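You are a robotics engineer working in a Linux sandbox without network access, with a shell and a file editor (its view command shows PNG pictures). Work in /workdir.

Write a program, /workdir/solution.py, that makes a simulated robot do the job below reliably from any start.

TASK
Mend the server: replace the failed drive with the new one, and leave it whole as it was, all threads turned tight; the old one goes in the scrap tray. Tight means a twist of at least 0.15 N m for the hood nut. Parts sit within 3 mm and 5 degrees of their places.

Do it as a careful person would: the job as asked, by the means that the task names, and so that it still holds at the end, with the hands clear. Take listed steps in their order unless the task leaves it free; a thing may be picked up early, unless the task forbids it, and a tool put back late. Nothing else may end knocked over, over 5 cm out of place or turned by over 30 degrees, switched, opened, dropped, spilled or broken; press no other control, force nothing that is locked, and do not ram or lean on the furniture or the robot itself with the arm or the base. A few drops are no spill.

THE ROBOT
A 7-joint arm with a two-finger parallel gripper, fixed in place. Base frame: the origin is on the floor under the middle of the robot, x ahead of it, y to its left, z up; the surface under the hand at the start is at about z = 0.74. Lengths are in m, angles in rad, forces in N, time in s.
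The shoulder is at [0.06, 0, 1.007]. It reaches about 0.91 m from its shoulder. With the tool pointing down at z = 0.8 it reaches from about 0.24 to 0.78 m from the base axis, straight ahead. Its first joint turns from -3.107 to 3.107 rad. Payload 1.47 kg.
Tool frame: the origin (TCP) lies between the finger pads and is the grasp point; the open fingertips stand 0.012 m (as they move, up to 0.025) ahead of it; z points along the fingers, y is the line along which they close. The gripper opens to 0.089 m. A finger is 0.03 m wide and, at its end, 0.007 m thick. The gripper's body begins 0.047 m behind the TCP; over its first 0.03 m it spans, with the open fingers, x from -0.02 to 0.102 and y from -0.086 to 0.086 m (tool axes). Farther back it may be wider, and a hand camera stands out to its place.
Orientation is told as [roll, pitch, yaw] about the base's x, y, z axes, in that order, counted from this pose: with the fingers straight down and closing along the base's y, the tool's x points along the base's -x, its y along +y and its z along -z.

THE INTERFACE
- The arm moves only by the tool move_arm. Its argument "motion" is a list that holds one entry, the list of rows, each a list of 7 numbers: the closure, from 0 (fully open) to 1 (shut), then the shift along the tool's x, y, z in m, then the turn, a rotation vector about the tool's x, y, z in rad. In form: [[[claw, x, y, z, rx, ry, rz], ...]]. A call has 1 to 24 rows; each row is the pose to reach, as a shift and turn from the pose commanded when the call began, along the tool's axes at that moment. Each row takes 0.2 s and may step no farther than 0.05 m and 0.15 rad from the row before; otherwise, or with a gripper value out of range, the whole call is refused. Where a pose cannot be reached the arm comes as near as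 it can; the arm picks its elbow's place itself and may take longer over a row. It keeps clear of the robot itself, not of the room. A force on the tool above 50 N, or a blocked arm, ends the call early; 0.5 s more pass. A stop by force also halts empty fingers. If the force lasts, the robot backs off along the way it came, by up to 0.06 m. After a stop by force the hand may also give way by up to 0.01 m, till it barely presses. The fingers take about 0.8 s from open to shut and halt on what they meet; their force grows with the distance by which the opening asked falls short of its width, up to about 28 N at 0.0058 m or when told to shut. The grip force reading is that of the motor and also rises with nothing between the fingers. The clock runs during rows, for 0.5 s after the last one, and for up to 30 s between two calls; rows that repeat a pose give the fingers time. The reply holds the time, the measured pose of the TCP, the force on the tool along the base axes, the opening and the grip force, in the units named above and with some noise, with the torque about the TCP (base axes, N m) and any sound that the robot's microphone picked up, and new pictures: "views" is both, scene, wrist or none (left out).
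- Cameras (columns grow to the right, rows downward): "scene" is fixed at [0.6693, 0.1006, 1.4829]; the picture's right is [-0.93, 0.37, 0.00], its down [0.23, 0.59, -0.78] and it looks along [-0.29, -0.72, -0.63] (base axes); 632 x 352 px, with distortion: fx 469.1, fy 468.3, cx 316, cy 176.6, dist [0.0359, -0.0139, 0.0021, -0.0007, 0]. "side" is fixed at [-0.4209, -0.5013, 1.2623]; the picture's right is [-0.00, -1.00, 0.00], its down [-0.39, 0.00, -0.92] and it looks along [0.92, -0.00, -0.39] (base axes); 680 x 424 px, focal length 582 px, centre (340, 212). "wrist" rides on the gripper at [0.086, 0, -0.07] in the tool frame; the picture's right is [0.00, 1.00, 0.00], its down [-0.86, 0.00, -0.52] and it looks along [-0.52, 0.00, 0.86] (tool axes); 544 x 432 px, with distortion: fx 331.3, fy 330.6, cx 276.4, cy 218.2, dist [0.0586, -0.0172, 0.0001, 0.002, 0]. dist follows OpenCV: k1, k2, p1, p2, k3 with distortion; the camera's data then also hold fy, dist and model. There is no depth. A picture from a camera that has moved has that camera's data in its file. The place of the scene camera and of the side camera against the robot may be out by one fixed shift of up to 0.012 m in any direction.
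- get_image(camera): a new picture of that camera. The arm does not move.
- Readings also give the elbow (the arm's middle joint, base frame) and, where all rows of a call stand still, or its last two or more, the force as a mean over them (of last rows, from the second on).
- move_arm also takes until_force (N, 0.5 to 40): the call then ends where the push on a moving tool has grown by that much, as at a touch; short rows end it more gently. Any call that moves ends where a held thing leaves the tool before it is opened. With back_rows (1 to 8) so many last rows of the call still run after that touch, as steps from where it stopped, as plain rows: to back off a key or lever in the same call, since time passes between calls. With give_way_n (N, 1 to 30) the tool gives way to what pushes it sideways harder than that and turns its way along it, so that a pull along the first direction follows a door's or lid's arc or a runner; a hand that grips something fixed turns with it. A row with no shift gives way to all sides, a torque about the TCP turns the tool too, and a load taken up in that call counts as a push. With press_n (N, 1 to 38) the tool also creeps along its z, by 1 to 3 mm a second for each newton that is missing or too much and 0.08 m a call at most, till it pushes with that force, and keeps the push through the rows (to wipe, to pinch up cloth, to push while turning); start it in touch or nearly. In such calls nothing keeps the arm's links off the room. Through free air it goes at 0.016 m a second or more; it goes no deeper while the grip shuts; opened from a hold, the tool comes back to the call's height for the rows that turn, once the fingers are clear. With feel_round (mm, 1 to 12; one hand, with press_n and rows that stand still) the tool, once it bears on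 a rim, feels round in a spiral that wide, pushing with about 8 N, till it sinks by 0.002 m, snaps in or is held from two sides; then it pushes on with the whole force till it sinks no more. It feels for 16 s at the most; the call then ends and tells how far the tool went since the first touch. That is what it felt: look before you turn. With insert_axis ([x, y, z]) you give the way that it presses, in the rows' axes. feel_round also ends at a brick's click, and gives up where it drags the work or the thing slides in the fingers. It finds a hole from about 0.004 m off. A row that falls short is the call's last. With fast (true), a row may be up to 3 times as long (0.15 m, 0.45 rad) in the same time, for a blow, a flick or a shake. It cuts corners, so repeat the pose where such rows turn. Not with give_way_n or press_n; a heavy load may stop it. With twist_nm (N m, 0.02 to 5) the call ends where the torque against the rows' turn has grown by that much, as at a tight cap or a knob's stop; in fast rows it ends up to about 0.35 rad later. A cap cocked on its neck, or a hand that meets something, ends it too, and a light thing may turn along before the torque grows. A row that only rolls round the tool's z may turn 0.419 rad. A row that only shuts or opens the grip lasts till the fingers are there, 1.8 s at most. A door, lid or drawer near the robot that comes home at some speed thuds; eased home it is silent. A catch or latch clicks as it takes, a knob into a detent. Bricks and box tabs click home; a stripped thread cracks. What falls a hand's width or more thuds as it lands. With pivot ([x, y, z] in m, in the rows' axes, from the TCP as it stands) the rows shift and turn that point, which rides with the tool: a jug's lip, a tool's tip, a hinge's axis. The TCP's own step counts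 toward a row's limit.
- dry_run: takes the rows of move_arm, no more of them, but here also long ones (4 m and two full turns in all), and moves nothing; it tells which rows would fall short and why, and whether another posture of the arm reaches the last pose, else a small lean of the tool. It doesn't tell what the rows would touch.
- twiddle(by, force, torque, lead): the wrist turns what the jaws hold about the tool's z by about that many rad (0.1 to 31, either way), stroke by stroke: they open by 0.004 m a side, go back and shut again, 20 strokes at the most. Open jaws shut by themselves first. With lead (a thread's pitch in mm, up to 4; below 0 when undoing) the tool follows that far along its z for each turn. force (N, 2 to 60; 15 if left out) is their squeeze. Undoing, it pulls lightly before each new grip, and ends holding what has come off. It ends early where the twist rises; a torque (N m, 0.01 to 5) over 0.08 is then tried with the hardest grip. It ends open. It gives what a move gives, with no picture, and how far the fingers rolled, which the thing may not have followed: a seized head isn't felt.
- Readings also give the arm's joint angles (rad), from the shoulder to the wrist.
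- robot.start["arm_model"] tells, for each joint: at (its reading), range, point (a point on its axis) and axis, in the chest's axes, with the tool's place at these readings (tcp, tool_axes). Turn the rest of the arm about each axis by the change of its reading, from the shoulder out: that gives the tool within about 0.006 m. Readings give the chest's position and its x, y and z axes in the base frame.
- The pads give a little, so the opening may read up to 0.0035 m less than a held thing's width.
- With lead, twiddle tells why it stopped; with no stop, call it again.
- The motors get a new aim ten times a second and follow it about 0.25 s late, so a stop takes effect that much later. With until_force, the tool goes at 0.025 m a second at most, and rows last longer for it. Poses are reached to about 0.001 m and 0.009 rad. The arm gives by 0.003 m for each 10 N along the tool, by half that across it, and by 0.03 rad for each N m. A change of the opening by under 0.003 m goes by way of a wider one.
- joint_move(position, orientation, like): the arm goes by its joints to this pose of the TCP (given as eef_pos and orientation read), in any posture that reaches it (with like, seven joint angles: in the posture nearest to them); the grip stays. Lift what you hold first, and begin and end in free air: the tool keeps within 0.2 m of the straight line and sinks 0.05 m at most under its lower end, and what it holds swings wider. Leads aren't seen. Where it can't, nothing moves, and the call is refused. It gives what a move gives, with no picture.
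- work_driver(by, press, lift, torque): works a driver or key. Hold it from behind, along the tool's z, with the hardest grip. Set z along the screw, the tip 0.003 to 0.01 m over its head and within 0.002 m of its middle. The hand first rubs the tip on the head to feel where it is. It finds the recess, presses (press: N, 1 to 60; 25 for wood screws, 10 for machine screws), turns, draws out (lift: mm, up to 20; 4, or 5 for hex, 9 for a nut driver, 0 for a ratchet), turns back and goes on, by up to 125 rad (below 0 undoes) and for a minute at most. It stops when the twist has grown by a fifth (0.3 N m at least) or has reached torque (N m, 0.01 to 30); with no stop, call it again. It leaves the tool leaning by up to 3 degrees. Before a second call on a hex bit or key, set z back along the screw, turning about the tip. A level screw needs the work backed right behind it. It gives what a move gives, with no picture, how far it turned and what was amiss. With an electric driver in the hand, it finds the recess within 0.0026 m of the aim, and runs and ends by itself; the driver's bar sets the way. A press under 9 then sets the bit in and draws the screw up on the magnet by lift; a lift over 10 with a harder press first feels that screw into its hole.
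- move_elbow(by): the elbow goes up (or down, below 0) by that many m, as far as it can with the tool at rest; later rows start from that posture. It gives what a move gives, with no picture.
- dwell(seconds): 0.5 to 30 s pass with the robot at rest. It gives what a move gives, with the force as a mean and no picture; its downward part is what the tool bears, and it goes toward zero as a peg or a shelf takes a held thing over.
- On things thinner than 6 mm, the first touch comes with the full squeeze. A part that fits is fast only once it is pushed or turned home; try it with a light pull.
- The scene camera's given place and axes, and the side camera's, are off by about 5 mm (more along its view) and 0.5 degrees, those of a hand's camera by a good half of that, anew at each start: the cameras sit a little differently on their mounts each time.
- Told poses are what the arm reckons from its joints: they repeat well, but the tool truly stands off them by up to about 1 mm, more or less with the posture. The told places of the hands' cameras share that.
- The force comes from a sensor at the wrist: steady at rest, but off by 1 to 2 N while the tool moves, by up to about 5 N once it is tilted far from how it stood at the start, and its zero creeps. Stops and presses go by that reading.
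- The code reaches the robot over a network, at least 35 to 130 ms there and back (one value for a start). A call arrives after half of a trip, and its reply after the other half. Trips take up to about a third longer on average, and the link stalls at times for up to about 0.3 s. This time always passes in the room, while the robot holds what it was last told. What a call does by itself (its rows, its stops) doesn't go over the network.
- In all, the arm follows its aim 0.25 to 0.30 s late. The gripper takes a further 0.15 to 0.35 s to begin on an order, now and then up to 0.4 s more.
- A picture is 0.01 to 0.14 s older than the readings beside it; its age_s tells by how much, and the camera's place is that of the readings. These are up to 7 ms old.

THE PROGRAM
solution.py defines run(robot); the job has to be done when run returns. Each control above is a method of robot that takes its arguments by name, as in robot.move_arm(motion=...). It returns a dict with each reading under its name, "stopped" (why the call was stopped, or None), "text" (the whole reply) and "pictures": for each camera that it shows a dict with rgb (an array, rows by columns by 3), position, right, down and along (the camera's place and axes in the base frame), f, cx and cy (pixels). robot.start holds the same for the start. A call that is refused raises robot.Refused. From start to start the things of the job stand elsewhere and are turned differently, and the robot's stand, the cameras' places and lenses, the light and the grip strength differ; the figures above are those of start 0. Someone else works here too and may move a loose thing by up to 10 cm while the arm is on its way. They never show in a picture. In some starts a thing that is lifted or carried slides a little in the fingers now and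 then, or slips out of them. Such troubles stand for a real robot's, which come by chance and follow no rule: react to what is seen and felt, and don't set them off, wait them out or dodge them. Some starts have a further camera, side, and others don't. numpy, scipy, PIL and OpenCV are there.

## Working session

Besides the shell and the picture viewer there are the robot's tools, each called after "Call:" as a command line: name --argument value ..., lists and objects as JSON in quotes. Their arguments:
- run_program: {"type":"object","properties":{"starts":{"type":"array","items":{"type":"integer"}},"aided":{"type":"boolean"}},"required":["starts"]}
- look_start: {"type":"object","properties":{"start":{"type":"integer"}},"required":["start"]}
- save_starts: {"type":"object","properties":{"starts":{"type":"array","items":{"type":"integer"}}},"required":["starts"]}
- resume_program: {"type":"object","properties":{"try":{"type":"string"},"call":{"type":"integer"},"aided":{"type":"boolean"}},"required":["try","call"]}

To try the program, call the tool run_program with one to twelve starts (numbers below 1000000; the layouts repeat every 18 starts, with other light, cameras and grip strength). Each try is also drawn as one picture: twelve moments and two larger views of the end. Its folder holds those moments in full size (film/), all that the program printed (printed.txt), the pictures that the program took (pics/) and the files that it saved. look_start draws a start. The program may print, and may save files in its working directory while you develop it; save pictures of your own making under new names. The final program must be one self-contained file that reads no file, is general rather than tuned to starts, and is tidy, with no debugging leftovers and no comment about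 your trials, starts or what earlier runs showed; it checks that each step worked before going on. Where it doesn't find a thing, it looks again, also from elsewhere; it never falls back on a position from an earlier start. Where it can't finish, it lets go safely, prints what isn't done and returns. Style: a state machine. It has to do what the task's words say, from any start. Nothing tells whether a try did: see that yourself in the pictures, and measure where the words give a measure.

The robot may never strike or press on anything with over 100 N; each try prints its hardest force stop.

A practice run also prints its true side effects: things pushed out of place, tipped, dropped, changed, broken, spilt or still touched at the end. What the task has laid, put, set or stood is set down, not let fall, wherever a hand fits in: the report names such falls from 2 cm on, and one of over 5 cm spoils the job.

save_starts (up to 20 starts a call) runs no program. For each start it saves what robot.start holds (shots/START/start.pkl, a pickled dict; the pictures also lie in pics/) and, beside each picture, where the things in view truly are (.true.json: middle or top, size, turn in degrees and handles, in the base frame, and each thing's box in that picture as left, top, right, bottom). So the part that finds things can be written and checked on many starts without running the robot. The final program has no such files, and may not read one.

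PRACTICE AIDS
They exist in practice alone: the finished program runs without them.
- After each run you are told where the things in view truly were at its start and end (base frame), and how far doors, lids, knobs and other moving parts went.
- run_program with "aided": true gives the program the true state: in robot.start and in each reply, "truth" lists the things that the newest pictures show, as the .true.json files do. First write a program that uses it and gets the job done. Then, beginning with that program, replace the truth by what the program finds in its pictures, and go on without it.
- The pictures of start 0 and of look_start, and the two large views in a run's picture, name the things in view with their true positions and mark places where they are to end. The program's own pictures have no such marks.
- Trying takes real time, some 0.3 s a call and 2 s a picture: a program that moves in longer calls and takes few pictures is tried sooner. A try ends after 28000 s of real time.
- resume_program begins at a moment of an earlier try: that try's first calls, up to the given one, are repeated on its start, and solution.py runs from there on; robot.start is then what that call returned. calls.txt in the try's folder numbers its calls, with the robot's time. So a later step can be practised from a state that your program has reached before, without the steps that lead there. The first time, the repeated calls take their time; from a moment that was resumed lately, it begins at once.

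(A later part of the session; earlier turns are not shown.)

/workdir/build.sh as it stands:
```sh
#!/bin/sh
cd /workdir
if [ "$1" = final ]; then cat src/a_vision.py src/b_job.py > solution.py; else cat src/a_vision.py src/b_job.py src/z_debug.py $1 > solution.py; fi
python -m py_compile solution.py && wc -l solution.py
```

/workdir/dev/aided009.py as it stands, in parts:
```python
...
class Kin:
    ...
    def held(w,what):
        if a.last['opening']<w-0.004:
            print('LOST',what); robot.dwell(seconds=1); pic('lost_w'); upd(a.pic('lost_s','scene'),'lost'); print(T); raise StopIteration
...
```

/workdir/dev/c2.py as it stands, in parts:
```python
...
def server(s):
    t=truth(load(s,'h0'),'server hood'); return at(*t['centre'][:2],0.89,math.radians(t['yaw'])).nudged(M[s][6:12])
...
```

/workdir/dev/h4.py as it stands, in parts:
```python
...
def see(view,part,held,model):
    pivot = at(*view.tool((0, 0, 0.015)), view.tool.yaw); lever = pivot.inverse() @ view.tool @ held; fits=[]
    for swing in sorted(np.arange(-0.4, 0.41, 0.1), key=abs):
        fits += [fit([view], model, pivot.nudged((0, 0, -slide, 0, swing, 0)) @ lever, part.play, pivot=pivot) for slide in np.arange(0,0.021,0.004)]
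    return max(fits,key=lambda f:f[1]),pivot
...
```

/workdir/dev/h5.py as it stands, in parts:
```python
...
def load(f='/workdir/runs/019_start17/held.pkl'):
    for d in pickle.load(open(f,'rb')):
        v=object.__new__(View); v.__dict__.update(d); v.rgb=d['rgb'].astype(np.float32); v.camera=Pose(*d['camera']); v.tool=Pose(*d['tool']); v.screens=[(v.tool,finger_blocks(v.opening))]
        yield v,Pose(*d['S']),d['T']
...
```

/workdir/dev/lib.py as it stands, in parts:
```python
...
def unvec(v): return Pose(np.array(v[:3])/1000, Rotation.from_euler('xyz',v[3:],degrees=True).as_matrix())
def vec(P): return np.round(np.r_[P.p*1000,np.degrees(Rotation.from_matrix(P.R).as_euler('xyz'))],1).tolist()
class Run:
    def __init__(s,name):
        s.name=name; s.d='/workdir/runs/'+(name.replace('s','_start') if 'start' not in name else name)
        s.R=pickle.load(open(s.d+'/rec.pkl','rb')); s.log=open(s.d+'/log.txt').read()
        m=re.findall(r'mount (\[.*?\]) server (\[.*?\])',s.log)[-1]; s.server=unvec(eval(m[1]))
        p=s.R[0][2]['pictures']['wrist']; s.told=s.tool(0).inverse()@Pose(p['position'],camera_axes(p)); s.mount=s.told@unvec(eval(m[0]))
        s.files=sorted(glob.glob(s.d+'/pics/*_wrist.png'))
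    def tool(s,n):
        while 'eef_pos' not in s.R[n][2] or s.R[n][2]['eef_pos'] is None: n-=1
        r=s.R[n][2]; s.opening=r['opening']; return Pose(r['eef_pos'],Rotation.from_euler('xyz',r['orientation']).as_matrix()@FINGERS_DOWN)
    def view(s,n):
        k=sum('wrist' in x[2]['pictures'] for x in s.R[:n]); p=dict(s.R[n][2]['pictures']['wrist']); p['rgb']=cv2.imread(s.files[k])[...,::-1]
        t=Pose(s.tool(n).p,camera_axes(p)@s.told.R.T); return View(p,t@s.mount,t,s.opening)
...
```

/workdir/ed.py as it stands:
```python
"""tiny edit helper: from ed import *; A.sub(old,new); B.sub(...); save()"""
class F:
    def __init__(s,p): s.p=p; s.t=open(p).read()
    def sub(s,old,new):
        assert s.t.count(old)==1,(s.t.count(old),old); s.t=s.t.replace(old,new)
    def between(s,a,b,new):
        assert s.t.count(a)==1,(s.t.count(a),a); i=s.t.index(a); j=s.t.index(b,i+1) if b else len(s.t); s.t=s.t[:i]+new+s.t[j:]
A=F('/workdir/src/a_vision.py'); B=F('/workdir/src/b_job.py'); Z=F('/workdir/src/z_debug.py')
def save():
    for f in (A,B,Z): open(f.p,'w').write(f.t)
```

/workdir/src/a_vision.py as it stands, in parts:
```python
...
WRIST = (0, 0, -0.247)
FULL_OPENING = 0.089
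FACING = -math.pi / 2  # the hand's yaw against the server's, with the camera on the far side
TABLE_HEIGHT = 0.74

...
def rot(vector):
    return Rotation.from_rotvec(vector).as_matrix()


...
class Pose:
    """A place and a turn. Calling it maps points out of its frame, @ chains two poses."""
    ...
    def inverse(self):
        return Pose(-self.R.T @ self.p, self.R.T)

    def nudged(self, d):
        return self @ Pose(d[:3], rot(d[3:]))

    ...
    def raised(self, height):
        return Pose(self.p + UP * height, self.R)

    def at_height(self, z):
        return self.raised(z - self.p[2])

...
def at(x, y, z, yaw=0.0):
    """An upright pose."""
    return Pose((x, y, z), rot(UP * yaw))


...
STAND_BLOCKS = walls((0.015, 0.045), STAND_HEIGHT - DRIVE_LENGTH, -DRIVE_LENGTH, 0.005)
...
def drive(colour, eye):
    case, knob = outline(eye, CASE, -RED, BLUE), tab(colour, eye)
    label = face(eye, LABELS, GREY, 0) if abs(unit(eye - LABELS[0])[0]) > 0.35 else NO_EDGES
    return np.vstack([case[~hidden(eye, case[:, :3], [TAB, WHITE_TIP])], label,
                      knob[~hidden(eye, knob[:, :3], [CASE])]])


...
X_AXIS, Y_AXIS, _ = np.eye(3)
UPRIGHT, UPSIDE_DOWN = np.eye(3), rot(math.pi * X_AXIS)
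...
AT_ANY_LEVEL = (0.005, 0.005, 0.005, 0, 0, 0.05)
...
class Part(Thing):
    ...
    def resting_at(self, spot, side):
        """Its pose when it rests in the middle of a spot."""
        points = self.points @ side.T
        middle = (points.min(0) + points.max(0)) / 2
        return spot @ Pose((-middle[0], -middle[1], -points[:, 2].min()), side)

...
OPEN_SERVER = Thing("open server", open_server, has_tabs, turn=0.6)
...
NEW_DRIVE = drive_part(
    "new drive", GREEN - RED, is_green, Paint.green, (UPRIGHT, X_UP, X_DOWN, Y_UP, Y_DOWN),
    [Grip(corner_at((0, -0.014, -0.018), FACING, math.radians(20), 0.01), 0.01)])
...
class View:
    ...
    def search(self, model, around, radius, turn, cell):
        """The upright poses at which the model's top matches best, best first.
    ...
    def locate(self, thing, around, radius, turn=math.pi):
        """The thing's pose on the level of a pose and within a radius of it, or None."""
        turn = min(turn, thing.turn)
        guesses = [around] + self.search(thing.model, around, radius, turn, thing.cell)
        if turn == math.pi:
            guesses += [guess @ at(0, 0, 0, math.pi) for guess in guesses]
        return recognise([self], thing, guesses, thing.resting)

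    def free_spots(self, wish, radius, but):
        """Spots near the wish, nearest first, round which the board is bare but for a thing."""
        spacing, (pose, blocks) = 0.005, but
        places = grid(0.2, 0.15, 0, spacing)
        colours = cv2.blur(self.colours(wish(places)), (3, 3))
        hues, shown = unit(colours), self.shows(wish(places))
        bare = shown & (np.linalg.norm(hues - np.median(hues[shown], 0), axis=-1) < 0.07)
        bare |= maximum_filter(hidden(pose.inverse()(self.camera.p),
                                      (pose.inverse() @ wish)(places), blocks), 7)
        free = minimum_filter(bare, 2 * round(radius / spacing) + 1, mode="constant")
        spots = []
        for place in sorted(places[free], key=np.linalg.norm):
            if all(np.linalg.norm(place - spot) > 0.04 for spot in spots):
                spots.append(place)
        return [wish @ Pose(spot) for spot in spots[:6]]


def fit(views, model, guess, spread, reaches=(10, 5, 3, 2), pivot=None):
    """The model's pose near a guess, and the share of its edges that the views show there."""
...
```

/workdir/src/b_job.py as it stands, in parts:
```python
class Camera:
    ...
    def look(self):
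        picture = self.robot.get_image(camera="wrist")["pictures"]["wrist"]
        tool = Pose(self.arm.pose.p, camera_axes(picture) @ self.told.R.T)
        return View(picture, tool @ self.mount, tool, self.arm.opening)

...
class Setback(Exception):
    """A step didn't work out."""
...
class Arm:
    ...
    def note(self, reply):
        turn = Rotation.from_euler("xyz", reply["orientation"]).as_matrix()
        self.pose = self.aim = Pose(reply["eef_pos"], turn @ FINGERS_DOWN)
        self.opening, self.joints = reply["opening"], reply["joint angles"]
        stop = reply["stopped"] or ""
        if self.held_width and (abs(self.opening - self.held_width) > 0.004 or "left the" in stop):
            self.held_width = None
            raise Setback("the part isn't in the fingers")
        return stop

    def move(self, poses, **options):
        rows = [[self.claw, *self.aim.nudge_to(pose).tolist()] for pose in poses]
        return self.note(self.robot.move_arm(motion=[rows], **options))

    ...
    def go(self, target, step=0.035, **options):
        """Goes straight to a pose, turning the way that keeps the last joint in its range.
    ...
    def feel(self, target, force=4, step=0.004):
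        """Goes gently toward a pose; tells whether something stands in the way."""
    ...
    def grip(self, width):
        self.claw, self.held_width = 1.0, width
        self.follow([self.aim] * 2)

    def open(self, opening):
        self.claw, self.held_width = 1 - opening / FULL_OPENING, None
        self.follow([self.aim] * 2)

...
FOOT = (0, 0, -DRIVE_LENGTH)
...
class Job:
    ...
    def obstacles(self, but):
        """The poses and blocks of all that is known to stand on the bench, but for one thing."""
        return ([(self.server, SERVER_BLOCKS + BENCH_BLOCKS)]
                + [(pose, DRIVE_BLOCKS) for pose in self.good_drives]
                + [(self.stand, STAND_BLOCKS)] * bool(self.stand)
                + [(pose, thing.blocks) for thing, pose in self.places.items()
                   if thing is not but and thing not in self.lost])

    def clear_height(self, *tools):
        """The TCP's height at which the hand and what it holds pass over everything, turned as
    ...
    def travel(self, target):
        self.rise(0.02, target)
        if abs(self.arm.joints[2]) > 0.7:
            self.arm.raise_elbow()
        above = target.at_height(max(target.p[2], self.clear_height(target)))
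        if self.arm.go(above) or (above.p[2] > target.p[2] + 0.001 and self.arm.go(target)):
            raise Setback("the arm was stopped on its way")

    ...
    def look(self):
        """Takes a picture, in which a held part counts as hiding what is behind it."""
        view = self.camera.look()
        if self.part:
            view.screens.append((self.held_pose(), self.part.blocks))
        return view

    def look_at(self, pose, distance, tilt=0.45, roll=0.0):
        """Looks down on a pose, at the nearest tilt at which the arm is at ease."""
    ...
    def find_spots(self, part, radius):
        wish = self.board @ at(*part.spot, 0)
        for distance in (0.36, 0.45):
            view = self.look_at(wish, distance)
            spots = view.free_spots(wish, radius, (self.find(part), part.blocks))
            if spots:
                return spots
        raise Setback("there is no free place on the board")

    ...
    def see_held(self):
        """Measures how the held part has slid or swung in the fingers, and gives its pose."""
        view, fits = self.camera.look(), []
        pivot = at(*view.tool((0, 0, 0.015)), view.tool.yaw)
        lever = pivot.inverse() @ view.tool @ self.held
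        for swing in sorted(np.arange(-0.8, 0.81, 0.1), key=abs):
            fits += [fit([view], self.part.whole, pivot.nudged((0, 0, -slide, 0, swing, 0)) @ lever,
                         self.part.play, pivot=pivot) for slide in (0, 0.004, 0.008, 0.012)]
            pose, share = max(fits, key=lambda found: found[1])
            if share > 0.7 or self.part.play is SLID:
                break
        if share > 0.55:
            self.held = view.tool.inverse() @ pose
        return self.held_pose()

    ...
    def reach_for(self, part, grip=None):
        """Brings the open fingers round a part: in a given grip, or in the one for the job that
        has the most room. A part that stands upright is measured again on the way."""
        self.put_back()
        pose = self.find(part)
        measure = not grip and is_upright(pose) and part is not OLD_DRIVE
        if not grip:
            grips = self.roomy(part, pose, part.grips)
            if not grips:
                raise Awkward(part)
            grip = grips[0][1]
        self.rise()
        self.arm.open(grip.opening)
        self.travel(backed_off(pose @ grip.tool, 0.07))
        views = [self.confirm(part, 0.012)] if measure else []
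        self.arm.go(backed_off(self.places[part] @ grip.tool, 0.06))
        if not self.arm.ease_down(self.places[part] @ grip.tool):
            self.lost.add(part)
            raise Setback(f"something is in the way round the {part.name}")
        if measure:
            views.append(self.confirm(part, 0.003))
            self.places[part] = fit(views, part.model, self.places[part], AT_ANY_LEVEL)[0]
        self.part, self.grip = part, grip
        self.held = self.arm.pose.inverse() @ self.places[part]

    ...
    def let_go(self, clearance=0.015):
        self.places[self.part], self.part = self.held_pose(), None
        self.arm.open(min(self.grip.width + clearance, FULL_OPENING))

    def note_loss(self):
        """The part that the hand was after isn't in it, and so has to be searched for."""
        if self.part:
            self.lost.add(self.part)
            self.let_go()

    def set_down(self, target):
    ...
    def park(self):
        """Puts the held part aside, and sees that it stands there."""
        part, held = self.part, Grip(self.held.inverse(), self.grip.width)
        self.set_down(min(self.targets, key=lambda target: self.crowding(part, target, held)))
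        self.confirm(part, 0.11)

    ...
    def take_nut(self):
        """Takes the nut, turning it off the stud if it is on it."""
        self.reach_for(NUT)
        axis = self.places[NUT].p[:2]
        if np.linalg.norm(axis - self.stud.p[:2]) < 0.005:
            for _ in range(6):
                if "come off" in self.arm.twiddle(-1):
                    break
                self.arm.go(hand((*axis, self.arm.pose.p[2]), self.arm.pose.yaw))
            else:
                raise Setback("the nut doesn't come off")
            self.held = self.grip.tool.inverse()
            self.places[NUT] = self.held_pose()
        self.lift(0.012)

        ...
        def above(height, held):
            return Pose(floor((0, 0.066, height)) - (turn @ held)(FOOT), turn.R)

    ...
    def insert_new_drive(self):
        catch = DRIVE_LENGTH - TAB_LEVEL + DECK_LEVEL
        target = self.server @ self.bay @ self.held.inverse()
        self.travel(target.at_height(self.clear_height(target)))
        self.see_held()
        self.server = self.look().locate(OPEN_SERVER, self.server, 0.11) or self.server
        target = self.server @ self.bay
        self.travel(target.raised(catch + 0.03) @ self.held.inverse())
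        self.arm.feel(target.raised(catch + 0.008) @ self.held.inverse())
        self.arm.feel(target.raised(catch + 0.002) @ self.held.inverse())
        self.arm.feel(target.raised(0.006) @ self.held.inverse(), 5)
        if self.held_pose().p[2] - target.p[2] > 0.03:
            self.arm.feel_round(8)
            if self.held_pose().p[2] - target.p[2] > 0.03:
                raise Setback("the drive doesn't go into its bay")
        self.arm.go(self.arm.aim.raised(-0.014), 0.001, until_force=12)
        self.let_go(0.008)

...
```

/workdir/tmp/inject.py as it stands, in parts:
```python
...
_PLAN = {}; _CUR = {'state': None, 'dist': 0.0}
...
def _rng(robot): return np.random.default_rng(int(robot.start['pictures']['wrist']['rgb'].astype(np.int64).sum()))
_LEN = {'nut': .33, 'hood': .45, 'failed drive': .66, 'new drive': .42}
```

View /workdir/tmp/a.png

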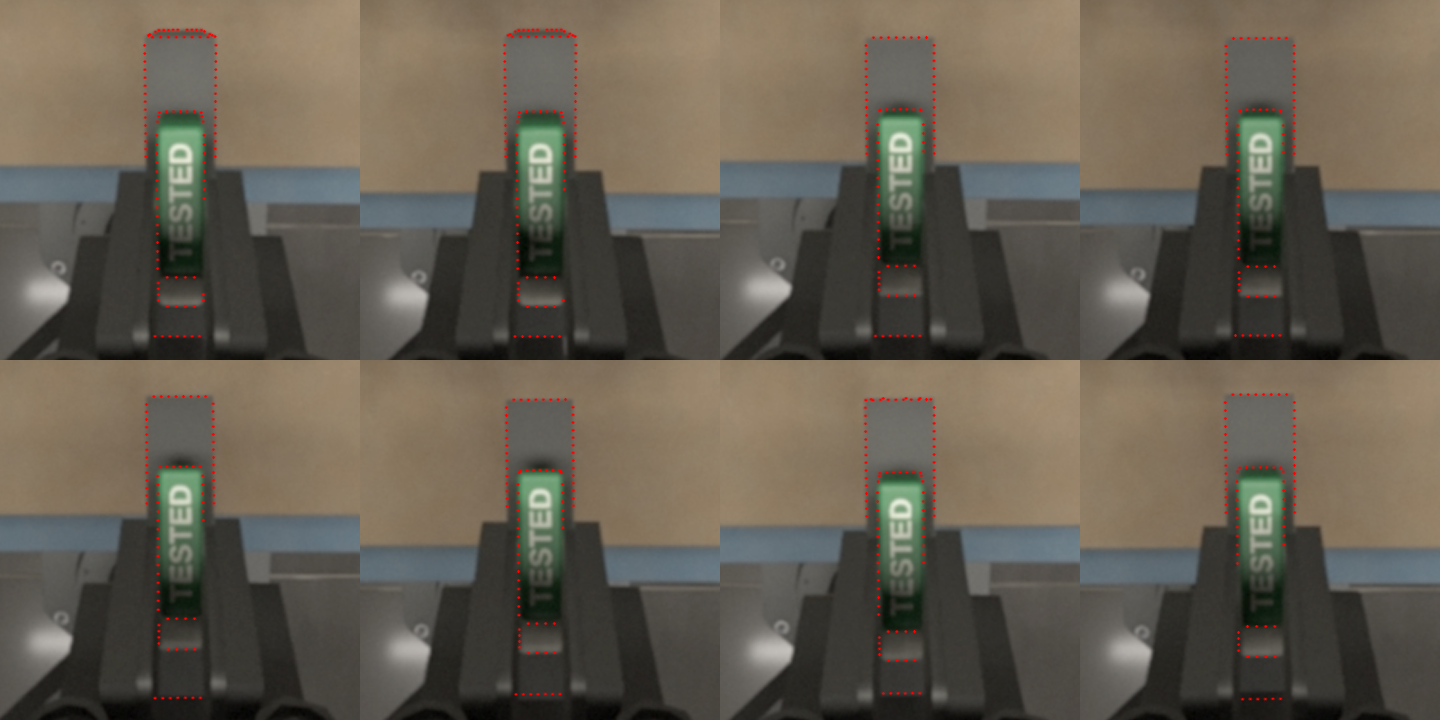

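```bash
cd /workdir; python - <<'E'
from ed import *
A.sub('''        bare = shown & (np.linalg.norm(hues - np.median(hues[shown], 0), axis=-1) < 0.07)
''','''        bare = np.linalg.norm(hues - np.median(hues[shown], 0), axis=-1) < 0.07
''')
A.sub("minimum_filter(bare, 2 * round","minimum_filter(bare & shown, 2 * round")
A.sub('''FULL_OPENING = 0.089
''','''FULL_OPENING = 0.089
PADS = (0, 0, 0.015)  # the point of the tool about which a held thing swings
''')
B.sub('''            view = self.look_at(wish, distance)
''','''            view = self.look_at(wish, distance)
            view.screens += self.obstacles(part)
''')
B.sub("pivot = at(*view.tool((0, 0, 0.015)), view.tool.yaw)","pivot = at(*view.tool(PADS), view.tool.yaw)")
B.sub('''self.part.play, pivot=pivot) for slide in (0, 0.004, 0.008, 0.012)]''','''self.part.play, pivot=pivot) for slide in np.arange(0, 0.021, 0.004)]''')
B.between('''        self.held = self.grip.tool.inverse()
        self.arm.feel(above(-0.003''','''        self.let_go()
        self.arm.go(self.arm.aim.nudged((0, 0, -0.05''','''        swing = Rotation.from_matrix(self.held.R @ self.grip.tool.R).as_rotvec()[1]
        steps = math.ceil(abs(swing) / 0.15)
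        for _ in range(steps):
            self.held = Pose(PADS, rot(-swing / steps * Y_AXIS)) @ Pose(PADS).inverse() @ self.held
            self.arm.feel(above(0.002, self.held), 4, 0.003)
        self.arm.feel(above(-0.003, self.held), 4, 0.003)
''')
B.between('''        target = self.server @ self.bay @ self.held.inverse()
        self.travel(target.at_height''','''        self.arm.feel(target.raised(catch + 0.008)''','''        tool = self.server @ at(0, -0.11, 0) @ self.bay @ self.grip.tool
        self.travel(tool.at_height(self.clear_height(tool)))
        self.see_held()
        if np.linalg.norm((self.grip.tool @ self.held)(FOOT) - FOOT) > 0.005:
            spots = self.find_spots(NEW_DRIVE, 0.05)
            self.targets = [NEW_DRIVE.resting_at(spot, UPRIGHT) for spot in spots]
            self.park()
            raise Setback("the drive has slid in the fingers and needs a new grip")
        self.server = self.look().locate(OPEN_SERVER, self.server, 0.11) or self.server
        target = self.server @ self.bay
        self.travel(target.raised(catch + 0.03) @ self.held.inverse())
''')
save()
E
./build.sh; cat > dev/h6.py <<'E'
exec(open('/workdir/dev/lib.py').read())
for name in ('018s15','018s16','018s17','018s18'):
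    r=Run(name); ns=re.findall(r'(\d+) PIC.*\n   see new drive.*\n(?:\d+ move.*\n)+(\d+) PIC.*\n   see new drive \S+ (.*?\]).*\n   take',r.log)[0]
    vs=[r.view(int(n)) for n in ns[:2]]; P=r.server@unvec(eval(ns[2])); o=[name,vec(r.server.inverse()@P)]
    for m in (NEW_DRIVE.model,NEW_DRIVE.whole):
        for v in vs: v.screens=v.screens[:1]+[(P,STAND_BLOCKS)]
        Q,s=fit(vs,m,P,AT_ANY_LEVEL); o+=[vec(r.server.inverse()@Q)[:3],round(s,2)]
    print(*o)
E
python dev/h6.py; sed -n '/== scrap_old/,/== fetch_new/p' runs/018_start15/log.txt | cut -c1-170; grep -h "see \|held\|!!" runs/018_start15/log.txt | tail -12
```

```text
1655 solution.py
018s15 [170.1, 40.3, -18.0, 0.0, 0.0, -0.4] [170.1, 40.2, -19.1] 0.95 [170.1, 40.6, -18.3] 0.69
018s16 [169.9, 39.9, -18.0, 0.0, 0.0, -0.2] [169.9, 39.9, -19.0] 0.93 [170.0, 40.2, -18.1] 0.71
018s17 [170.0, 40.2, -18.0, 0.0, 0.0, 0.0] [169.9, 39.4, -20.0] 0.93 [169.9, 40.0, -19.0] 0.66
018s18 [170.0, 39.8, -18.0, 0.0, 0.0, 0.0] [169.8, 39.4, -19.5] 0.96 [169.8, 40.1, -17.8] 0.65
== scrap_old_drive
80 PIC None
   held failed drive 0.87 [-1.0, -0.2, 161.8, 0.2, 0.5, -0.2] slip [0.9, 0.1, 0.5, -0.0, 0.1, -0.6]
81 move 19  314.4 [0.2707, -0.4104, 1.0614] [-0.002, 0.447, 2.355] F [0.0, 0.6, -2.5] w 0.04 J [-0.8, -0.4, -0.4, -0.3] 
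82 PIC None
   see scrap tray 1.00 [290.1, -70.0, -114.0, 0.0, 0.0, -0.1] other 0.55
83 move 6  316.4 [0.1769, -0.5164, 1.0145] [0.003, 0.838, 2.351] F [0.2, -0.2, -2.1] w 0.04 J [-0.3, -0.4, -1.0, -1.2] 
84 move 5  318.1 [0.1772, -0.5158, 0.8782] [0.004, 0.84, 2.353] F [0.1, 0.6, -2.1] w 0.04 J [0.4, -0.7, -1.7, -1.5] 
85 PIC None
   held failed drive 0.84 [289.8, -125.5, -21.8, -2.5, 77.8, -92.8] slip [0.6, 0.1, 0.3, -0.0, -0.3, -0.7]
86 move 15 {'until_force': 3} 321.9 [0.177, -0.5165, 0.8084] [0.004, 0.84, 2.353] F [-0.3, 0.4, -1.9] w 0.04 J [0.5, -0.9, -1.9, -1.6] 
87 move 8 {'until_force': 3} 324.1 [0.1775, -0.5162, 0.7955] [0.0, 0.839, 2.354] F [0.1, -0.2, -0.4] w 0.04 J [0.5, -1.0, -1.9, -1.6] 
88 move 5 {'until_force': 4} 325.8 [0.1765, -0.5156, 0.7864] [0.0, 0.847, 2.356] F [-0.3, 0.2, -1.4] w 0.04 J [0.5, -1.0, -1.9, -1.6] stopped in row 5: FORCE
89 move 3 {'until_force': 4} 327.0 [0.1767, -0.5159, 0.786] [0.0, 0.85, 2.356] F [-0.1, 0.3, 1.8] w 0.04 J [0.5, -1.0, -1.9, -1.6] 
90 move 2  329.3 [0.1767, -0.5158, 0.7859] [0.0, 0.85, 2.356] F [-0.22, 0.19, 0.07] w 0.0543 J [0.5, -1.0, -1.9, -1.6] 
91 move 8  331.5 [0.1506, -0.4891, 0.867] [0.0, 0.838, 2.355] F [-0.3, 0.4, -0.1] w 0.0543 J [0.2, -0.7, -1.6, -1.5] 
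92 move 6  333.3 [0.1514, -0.4899, 0.9561] [0.0, 0.838, 2.355] F [-0.2, 0.4, 0.0] w 0.0543 J [-0.2, -0.5, -1.2, -1.4] 
93 move 0 {'by': 0.3} 334.8 [0.1511, -0.4901, 0.9565] [-0.002, 0.839, 2.354] F [-0.2, 0.5, -0.2] w 0.0543 J [-0.7, -0.2, -0.8, -1.7] 
94 move 4  336.2 [0.1318, -0.4701, 1.004] [0.002, 0.451, 2.351] F [0.1, 0.2, 0.0] w 0.0543 J [-1.0, -0.3, -0.5, -0.9] 
95 PIC None
== fetch_new_drive
   see open server 0.94 [0.2, 0.4, 0.0, 0.0, 0.0, -0.1] other 0.15
   see hood 1.00 [-219.9, -19.7, -99.4, 0.0, 0.0, -0.1] other 0.71
   see hood 0.97 [-220.1, -19.8, -99.8, 0.0, 0.0, -0.1] other 0.67
   held hood 0.83 [0.4, 0.6, 59.9, 0.0, -0.0, -0.3] slip [-0.0, -0.1, -0.6, -0.1, -0.1, -0.2]
   held hood 0.76 [0.2, 0.2, 0.2, -0.2, 0.0, 0.3] slip [-0.0, -0.1, -0.6, -0.2, -0.1, -0.2]
   see hood 0.92 [0.4, 0.2, 0.3, 0.0, 0.0, 0.2] other 0.65
   see nut 0.92 [149.4, -99.8, -124.0, 0.0, 0.0, -60.0] other 0.17
   see nut 0.84 [149.7, -99.6, -124.0, 0.0, 0.0, -56.6] other 0.15
   held nut 0.90 [59.6, 0.2, 89.8, 0.0, 0.2, 7.1] slip [-0.0, -0.2, -0.1, -0.1, 0.3, 7.5]
   see stud 1.00 [60.1, -0.3, 12.8, 0.0, 0.0, 0.0] other 0.83
   held nut 0.82 [60.3, -0.4, 24.0, -0.0, -0.1, 7.0] slip [0.1, -0.2, -0.0, -0.1, 0.3, 7.5]
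   see nut 0.84 [60.1, -0.3, 17.7, 0.0, 0.0, 0.0] other 0.00
```

```bash
cd /workdir; python - <<'E'
from ed import *
B.sub("fit(views, part.model, self.places[part], AT_ANY_LEVEL)","fit(views, part.whole, self.places[part], AT_ANY_LEVEL)")
save()
import pickle,glob,numpy as np
for d in sorted(glob.glob('runs/01[58]_*')):
    R=pickle.load(open(d+'/rec.pkl','rb')); E=[(r[2]['elbow'][2],i,r[2]['elbow'],np.round(r[2]['joint angles'],1).tolist()) for i,r in enumerate(R) if r[2].get('elbow') is not None]
    print(d,min(E))
E
./build.sh
```

```text
runs/015_start15 (1.2107, 58, [0.242, -0.1181, 1.2107], [-0.7, 0.6, 0.3, 1.6, -0.3, 0.9, 2.1])
runs/015_start16 (1.177, 83, [-0.1719, -0.077, 1.177], [0.1, -0.9, -1.9, 2.7, -0.0, -0.3, -1.3])
runs/015_start17 (1.245, 0, [0.1391, 0.1599, 1.245], [-1.8, -0.7, 1.0, 2.1, 0.6, 1.6, 2.2])
runs/015_start18 (1.178, 79, [0.0109, -0.239, 1.178], [-1.9, 0.8, 0.5, 1.7, 1.1, 0.3, -2.0])
runs/018_start15 (1.149, 89, [-0.139, -0.1699, 1.149], [0.5, -1.0, -1.9, 2.4, 0.5, -0.4, -1.6])
runs/018_start16 (1.1731, 89, [-0.1729, -0.0819, 1.1731], [0.1, -0.9, -2.0, 2.7, -0.2, -0.3, -1.2])
runs/018_start17 (1.1589, 88, [-0.1808, -0.086, 1.1589], [0.2, -1.0, -2.0, 2.4, 0.0, -0.0, -1.4])
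runs/018_start18 (1.188, 107, [0.0779, -0.2361, 1.188], [-1.5, 0.7, 0.0, 1.7, 1.5, 0.6, -2.1])
1655 solution.py
```

```bash
cd /workdir; python - <<'E'
import pickle,glob,numpy as np,re
for d in sorted(glob.glob('runs/0*_start*')):
    try: R=pickle.load(open(d+'/rec.pkl','rb')); log=open(d+'/log.txt').read()
    except Exception: continue
    for i,r in enumerate(R):
        if r[0]=='move_arm' and 'left the' in (r[2].get('stopped') or ''):
            m=re.search(r'\n%d move'%i,log)
            if not m or 'INJECT' in log[max(0,m.start()-400):m.start()+300]: continue
            st=re.findall(r'== (\w+)',log[:m.start()])[-1:]
            j=i-1; dist=0; p=np.array(r[2]['eef_pos'])
            while j>0:
                q=R[j][2]
                if q.get('eef_pos') is not None:
                    if R[j][0]=='twiddle' or R[j][0]=='move_arm' and R[j][1]['motion'][0][0][0]<0.99: break
                    dist+=np.linalg.norm(p-q['eef_pos']); p=np.array(q['eef_pos'])
                j-=1
            print(d[5:],i,st,'carried %.2f'%dist,'above grip %.3f'%(r[2]['eef_pos'][2]-p[2]),r[2]['stopped'][:40],'|', [l for l in r[2]['text'].split('\n') if 'heard' in l or 'sound' in l])
E
```

```text
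011_start7 27 ['park_nut'] carried 0.23 above grip 0.060 stopped in row 15: the held thing left t | ['heard: thud']
013_start102 50 ['lift_hood'] carried 0.08 above grip 0.077 stopped in row 1: the held thing left th | []
013_start103 49 ['lift_hood'] carried 0.07 above grip 0.071 stopped in row 9: the held thing left th | []
015_start15 129 ['fetch_hood'] carried 0.12 above grip 0.115 stopped in row 10: the held thing left t | []
015_start17 131 ['fetch_hood'] carried 0.09 above grip 0.090 stopped in row 8: the held thing left th | []
015_start18 150 ['start_nut'] carried 0.28 above grip 0.203 stopped in row 15: the held thing left t | ['heard: thud']
016_start21 59 ['park_hood'] carried 0.42 above grip -0.050 stopped in row 5: the held thing left th | ['heard: thud']
016_start21 93 ['scrap_old_drive'] carried 0.26 above grip 0.180 stopped in row 7: the held thing left th | []
016_start23 75 ['pull_old_drive'] carried 0.07 above grip 0.066 stopped in row 8: the held thing left th | []
017_start17 58 ['lift_hood'] carried 0.08 above grip 0.080 stopped in row 8: the held thing left th | []
018_start16 108 ['fetch_new_drive'] carried 0.05 above grip 0.050 stopped in row 7: the held thing left th | []
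018_start18 79 ['pull_old_drive'] carried 0.07 above grip 0.072 stopped in row 8: the held thing left th | []
018_start18 124 ['fetch_new_drive'] carried 0.06 above grip 0.060 stopped in row 8: the held thing left th | []
```

```bash
cd /workdir; cat > tmp/exp_inj.py <<'E'

_run0 = run
def run(robot):
    g = _rng(robot); keys = [('nut', 'out'), ('hood', 'out'), ('failed drive', 'out'), ('new drive', 'out'), ('hood', 'back'), ('nut', 'back')]
    for k in g.permutation(6)[:2]: _PLAN[keys[k]] = g.uniform(0.04, _LEN[keys[k][0]])
    print({'%s %s' % k: round(v, 2) for k, v in _PLAN.items()})
    _run0(robot)
E
cat > sm.sh <<'E'
#!/bin/sh
# sm.sh run... : trouble summary of runs
for r in "$@"; do echo "## $r"; awk '/^[0-9]+ /{n=$1} /INJECT|!!|FOUND|PLAN|Traceback|Error/{print n ":" $0}' runs/$r/log.txt | sed 's/, /,/g; s/   / /; s/!! SETBACK/!!/' | cut -c1-${W:-165}; done
E
chmod +x sm.sh; ./build.sh "tmp/inject.py tmp/exp_inj.py"
```

```text
1689 solution.py
```

Call:
run_program --starts '[36,37,38,39,40,41,42,43]' --aided true

```text
start 36: the program ran to its end; ended at 739 s after 244 calls; force stops 0; side effects: none; picture: runs/020_start36/film.png
truly, at the start (base frame, m): server hood middle [0.406, -0.477, 0.879], turned -135.0 degrees; drive middle [0.314, -0.625, 0.81], turned -135.0 degrees; hood nut middle [0.363, -0.519, 0.899], turned -135.0 degrees; scrap tray top [0.257, -0.699, 0.752], turned 144.0 degrees; server middle [0.406, -0.477, 0.825], turned -135.0 degrees; brown work board middle [0.392, -0.463, 0.761], turned -135.0 degrees
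truly, at the end (base frame, m): server hood middle [0.406, -0.477, 0.879], turned -135.0 degrees; drive middle [0.407, -0.475, 0.822], turned -135.0 degrees; hood nut middle [0.363, -0.519, 0.899], turned 147.0 degrees; failed drive middle [0.26, -0.704, 0.76], turned 139.0 degrees; scrap tray top [0.257, -0.699, 0.752], turned 144.0 degrees; server middle [0.406, -0.477, 0.825], turned -135.0 degrees; brown work board middle [0.392, -0.463, 0.761], turned -135.0 degrees; scrap tray middle [0.257, -0.699, 0.762], turned 144.0 degrees; leaflet middle [0.692, -0.631, 0.873], turned -142.0 degrees
{'nut back': 0.17, 'hood back': 0.26}
Trying to put the hood back on: the part isn't in the fingers
Trying to fetch the nut: the part isn't in the fingers
Job done.

start 37: the program ran to its end; ended at 715 s after 235 calls; force stops 0; side effects: none; picture: runs/020_start37/film.png
truly, at the start (base frame, m): server hood middle [0.441, -0.512, 0.879], turned -135.0 degrees; drive middle [0.349, -0.661, 0.81], turned -135.0 degrees; hood nut middle [0.399, -0.554, 0.899], turned -135.0 degrees; scrap tray top [0.187, -0.668, 0.752], turned -45.0 degrees
truly, at the end (base frame, m): server hood middle [0.441, -0.512, 0.879], turned -135.0 degrees; drive middle [0.442, -0.511, 0.822], turned -135.0 degrees; hood nut middle [0.398, -0.554, 0.899], turned 76.0 degrees; failed drive middle [0.191, -0.672, 0.76], turned 141.0 degrees; scrap tray top [0.186, -0.668, 0.752], turned -45.0 degrees; server middle [0.441, -0.512, 0.825], turned -135.0 degrees; brown work board middle [0.427, -0.498, 0.761], turned -135.0 degrees; scrap tray middle [0.186, -0.668, 0.762], turned -45.0 degrees; leaflet middle [0.635, -0.783, 0.873], turned -141.0 degrees
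{'nut out': 0.05, 'nut back': 0.09}
Trying to put the nut aside: the part isn't in the fingers
Trying to fetch the nut: the part isn't in the fingers
Job done.

start 38: the program ran to its end; ended at 912 s after 313 calls; force stops 0; side effects: none; picture: runs/020_start38/film.png
truly, at the start (base frame, m): server hood middle [0.3, -0.441, 0.879], turned -135.0 degrees; drive middle [0.208, -0.59, 0.81], turned -135.0 degrees; hood nut middle [0.257, -0.484, 0.899], turned -135.0 degrees; scrap tray top [0.045, -0.597, 0.752], turned -45.0 degrees; scrap tray middle [0.045, -0.597, 0.762], turned -45.0 degrees
truly, at the end (base frame, m): server hood middle [0.3, -0.441, 0.879], turned -135.0 degrees; drive middle [0.301, -0.44, 0.822], turned -135.0 degrees; hood nut middle [0.257, -0.483, 0.899], turned -167.0 degrees; failed drive middle [0.049, -0.599, 0.76], turned 152.0 degrees; scrap tray top [0.045, -0.597, 0.752], turned -45.0 degrees; server middle [0.3, -0.441, 0.825], turned -135.0 degrees; brown work board middle [0.286, -0.427, 0.761], turned -135.0 degrees; scrap tray middle [0.045, -0.597, 0.762], turned -45.0 degrees; leaflet middle [0.572, -0.561, 0.873], turned -136.0 degrees
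{'hood out': 0.38, 'new drive out': 0.15}
Trying to put the hood aside: the part isn't in the fingers
Trying to fetch the new drive: the part isn't in the fingers
Trying to fetch the hood: the hood isn't where it should be
Trying to fetch the hood: the hood isn't to be seen
Job done.

start 39: the program ran to its end; ended at 720 s after 228 calls; force stops 0; side effects: none; picture: runs/020_start39/film.png
truly, at the start (base frame, m): server hood middle [0.441, -0.512, 0.879], turned -135.0 degrees; drive middle [0.349, -0.661, 0.81], turned -135.0 degrees; hood nut middle [0.399, -0.554, 0.899], turned -135.0 degrees; scrap tray top [0.187, -0.668, 0.752], turned -45.0 degrees; scrap tray middle [0.187, -0.668, 0.762], turned -45.0 degrees
truly, at the end (base frame, m): server hood middle [0.441, -0.512, 0.879], turned -135.0 degrees; drive middle [0.442, -0.511, 0.822], turned -135.0 degrees; hood nut middle [0.399, -0.554, 0.899], turned -93.0 degrees; failed drive middle [0.188, -0.669, 0.76], turned 134.0 degrees; scrap tray top [0.186, -0.666, 0.752], turned -45.0 degrees; server middle [0.441, -0.512, 0.825], turned -135.0 degrees; brown work board middle [0.427, -0.498, 0.761], turned -135.0 degrees; scrap tray middle [0.186, -0.666, 0.762], turned -45.0 degrees; leaflet middle [0.714, -0.682, 0.873], turned -136.0 degrees
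{'hood out': 0.09, 'nut out': 0.25}
Trying to put the nut aside: the part isn't in the fingers
Trying to put the hood aside: the part isn't in the fingers
Trying to fetch the hood: the hood isn't where it should be
Job done.

start 40: the program ran to its end; ended at 411 s after 151 calls; force stops 0; side effects: none; picture: runs/020_start40/film.png
truly, at the start (base frame, m): server hood middle [0.406, -0.406, 0.879], turned -135.0 degrees; drive middle [0.314, -0.554, 0.81], turned -135.0 degrees; hood nut middle [0.363, -0.448, 0.899], turned -135.0 degrees; scrap tray top [0.151, -0.561, 0.752], turned -45.0 degrees; server middle [0.406, -0.406, 0.825], turned -135.0 degrees; brown work board middle [0.392, -0.392, 0.761], turned -135.0 degrees
truly, at the end (base frame, m): server hood middle [0.548, -0.237, 0.779], turned -135.0 degrees; drive middle [0.448, -0.364, 0.822], turned -135.0 degrees; drive middle [0.428, -0.384, 0.822], turned -135.0 degrees; drive middle [0.281, -0.38, 0.81], turned -135.0 degrees; drive middle [0.387, -0.425, 0.822], turned -135.0 degrees; hood nut middle [0.241, -0.441, 0.757], turned 180.0 degrees; failed drive middle [0.155, -0.566, 0.76], turned 139.0 degrees; scrap tray top [0.151, -0.562, 0.752], turned -45.0 degrees; server middle [0.406, -0.406, 0.825], turned -135.0 degrees; scrap tray middle [0.151, -0.562, 0.762], turned -45.0 degrees; brown work board middle [0.392, -0.392, 0.761], turned -135.0 degrees
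{'nut back': 0.25, 'nut out': 0.15}
Trying to put the nut aside: the part isn't in the fingers
Trying to put it in the empty bay: the new drive has moved
Trying to fetch the new drive: the new drive lies awkwardly
Trying to lift a part that lies awkwardly: there is no free place on the board
Trying to fetch the new drive: the new drive lies awkwardly
Trying to lift a part that lies awkwardly: there is no free place on the board
Trying to fetch the new drive: the new drive lies awkwardly
Trying to lift a part that lies awkwardly: there is no free place on the board
Trying to fetch the new drive: the new drive lies awkwardly
Trying to lift a part that lies awkwardly: there is no free place on the board
Trying to fetch the new drive: the new drive lies awkwardly
Trying to lift a part that lies awkwardly: there is no free place on the board
Trying to fetch the new drive: the new drive lies awkwardly
Trying to lift a part that lies awkwardly: there is no free place on the board
Trying to fetch the new drive: the new drive lies awkwardly
Not done: fetch the new drive; put it in the empty bay; press it home; fetch the hood; put the hood back on; fetch the nut; set it on the stud; turn it tight

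start 41: the program ran to its end; ended at 453 s after 165 calls; force stops 1, the hardest at 69 N; side effects: failed drive was dropped, not set down; picture: runs/020_start41/film.png
truly, at the start (base frame, m): server hood middle [0.441, -0.512, 0.879], turned -135.0 degrees; drive middle [0.349, -0.661, 0.81], turned -135.0 degrees; hood nut middle [0.399, -0.554, 0.899], turned -135.0 degrees; scrap tray top [0.187, -0.668, 0.752], turned -45.0 degrees
truly, at the end (base frame, m): server hood middle [0.586, -0.346, 0.779], turned -135.0 degrees; drive middle [0.485, -0.475, 0.822], turned -130.0 degrees; drive middle [0.466, -0.497, 0.822], turned -130.0 degrees; drive middle [0.349, -0.661, 0.81], turned -135.0 degrees; drive middle [0.429, -0.541, 0.822], turned -130.0 degrees; hood nut middle [0.265, -0.548, 0.757], turned 165.0 degrees; failed drive middle [0.304, -0.47, 0.76], turned 50.0 degrees; scrap tray top [0.3, -0.454, 0.752], turned 166.0 degrees; scrap tray middle [0.3, -0.454, 0.762], turned 166.0 degrees; server middle [0.446, -0.52, 0.825], turned -130.0 degrees; brown work board middle [0.427, -0.498, 0.761], turned -135.0 degrees
{'nut back': 0.07, 'failed drive out': 0.64}
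Trying to lay it in the scrap tray: the part isn't in the fingers
Trying to pull the failed drive: the failed drive lies awkwardly
solution.py:1561: UserWarning: Gimbal lock detected. Setting third angle to zero since it is not possible to uniquely determine all angles.
  if move := self.plan_move(part, self.find(part), spots, moves):
solution.py:1568: UserWarning: Gimbal lock detected. Setting third angle to zero since it is not possible to uniquely determine all angles.
  self.lift(0.01)
Trying to set that part down better: the failed drive doesn't reach the board
Trying to set that part down better: the failed drive doesn't reach the board
Trying to set that part down better: the arm was stopped on its way
Trying to set that part down better: the part isn't in the fingers
Trying to pull the failed drive: the failed drive lies awkwardly
Trying to lift a part that lies awkwardly: there is no free place on the board
Trying to pull the failed drive: the failed drive lies awkwardly
Trying to lift a part that lies awkwardly: there is no free place on the board
Trying to pull the failed drive: the failed drive lies awkwardly
Trying to lift a part that lies awkwardly: there is no free place on the board
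Trying to pull the failed drive: the failed drive lies awkwardly
Trying to lift a part that lies awkwardly: there is no free place on the board
Trying to pull the failed drive: the failed drive lies awkwardly
Trying to lift a part that lies awkwardly: there is no free place on the board
Trying to pull the failed drive: the failed drive lies awkwardly
Not done: pull the failed drive; lay it in the scrap tray; fetch the new drive; put it in the empty bay; press it home; fetch the hood; put the hood back on; fetch the nut; set it on the stud; turn it tight

start 42: the program ran to its end; ended at 679 s after 209 calls; force stops 0; side effects: none; picture: runs/020_start42/film.png
truly, at the start (base frame, m): server hood middle [0.477, -0.477, 0.879], turned -135.0 degrees; drive middle [0.385, -0.625, 0.81], turned -135.0 degrees; hood nut middle [0.434, -0.519, 0.899], turned -135.0 degrees; scrap tray top [0.222, -0.632, 0.752], turned -45.0 degrees; scrap tray middle [0.222, -0.632, 0.762], turned -45.0 degrees
truly, at the end (base frame, m): server hood middle [0.477, -0.477, 0.879], turned -135.0 degrees; drive middle [0.478, -0.475, 0.822], turned -135.0 degrees; hood nut middle [0.434, -0.519, 0.899], turned -158.0 degrees; failed drive middle [0.225, -0.636, 0.76], turned 137.0 degrees; scrap tray top [0.222, -0.632, 0.752], turned -45.0 degrees; server middle [0.477, -0.477, 0.825], turned -135.0 degrees; brown work board middle [0.462, -0.462, 0.761], turned -135.0 degrees; scrap tray middle [0.222, -0.632, 0.762], turned -45.0 degrees; leaflet middle [0.747, -0.697, 0.873], turned -137.0 degrees
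{'hood out': 0.32, 'hood back': 0.08}
Trying to put the hood aside: the part isn't in the fingers
Trying to fetch the hood: the part isn't in the fingers
Job done.

start 43: the program ran to its end; ended at 493 s after 205 calls; force stops 0; side effects: failed drive on the floor; failed drive was dropped, not set down; picture: runs/020_start43/film.png
truly, at the start (base frame, m): server hood middle [0.441, -0.371, 0.879], turned -135.0 degrees; drive middle [0.349, -0.519, 0.81], turned -135.0 degrees; hood nut middle [0.399, -0.413, 0.899], turned -135.0 degrees; scrap tray top [0.187, -0.526, 0.752], turned -45.0 degrees; server middle [0.441, -0.371, 0.825], turned -135.0 degrees; scrap tray middle [0.187, -0.526, 0.762], turned -45.0 degrees; brown work board middle [0.427, -0.356, 0.761], turned -135.0 degrees
truly, at the end (base frame, m): server hood middle [0.583, -0.203, 0.779], turned -135.0 degrees; drive middle [0.484, -0.328, 0.822], turned -135.0 degrees; drive middle [0.463, -0.349, 0.822], turned -135.0 degrees; drive middle [0.349, -0.519, 0.81], turned -135.0 degrees; hood nut middle [0.264, -0.406, 0.757], turned 165.0 degrees; failed drive middle [0.242, -0.105, 0.04], turned -26.0 degrees; scrap tray top [0.187, -0.526, 0.752], turned -45.0 degrees; server middle [0.441, -0.371, 0.825], turned -135.0 degrees; brown work board middle [0.427, -0.356, 0.761], turned -135.0 degrees; leaflet middle [0.744, -0.539, 0.873], turned -139.0 degrees
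{'nut back': 0.31, 'failed drive out': 0.24}
Trying to lay it in the scrap tray: the part isn't in the fingers
Trying to pull the failed drive: the failed drive isn't to be seen
Trying to pull the failed drive: the failed drive isn't to be seen
Trying to pull the failed drive: the failed drive isn't to be seen
Trying to pull the failed drive: the failed drive isn't to be seen
Trying to pull the failed drive: the failed drive isn't to be seen
Trying to pull the failed drive: the failed drive isn't to be seen
Trying to pull the failed drive: the failed drive isn't to be seen
Not done: pull the failed drive; lay it in the scrap tray; fetch the new drive; put it in the empty bay; press it home; fetch the hood; put the hood back on; fetch the nut; set it on the stud; turn it tight
```

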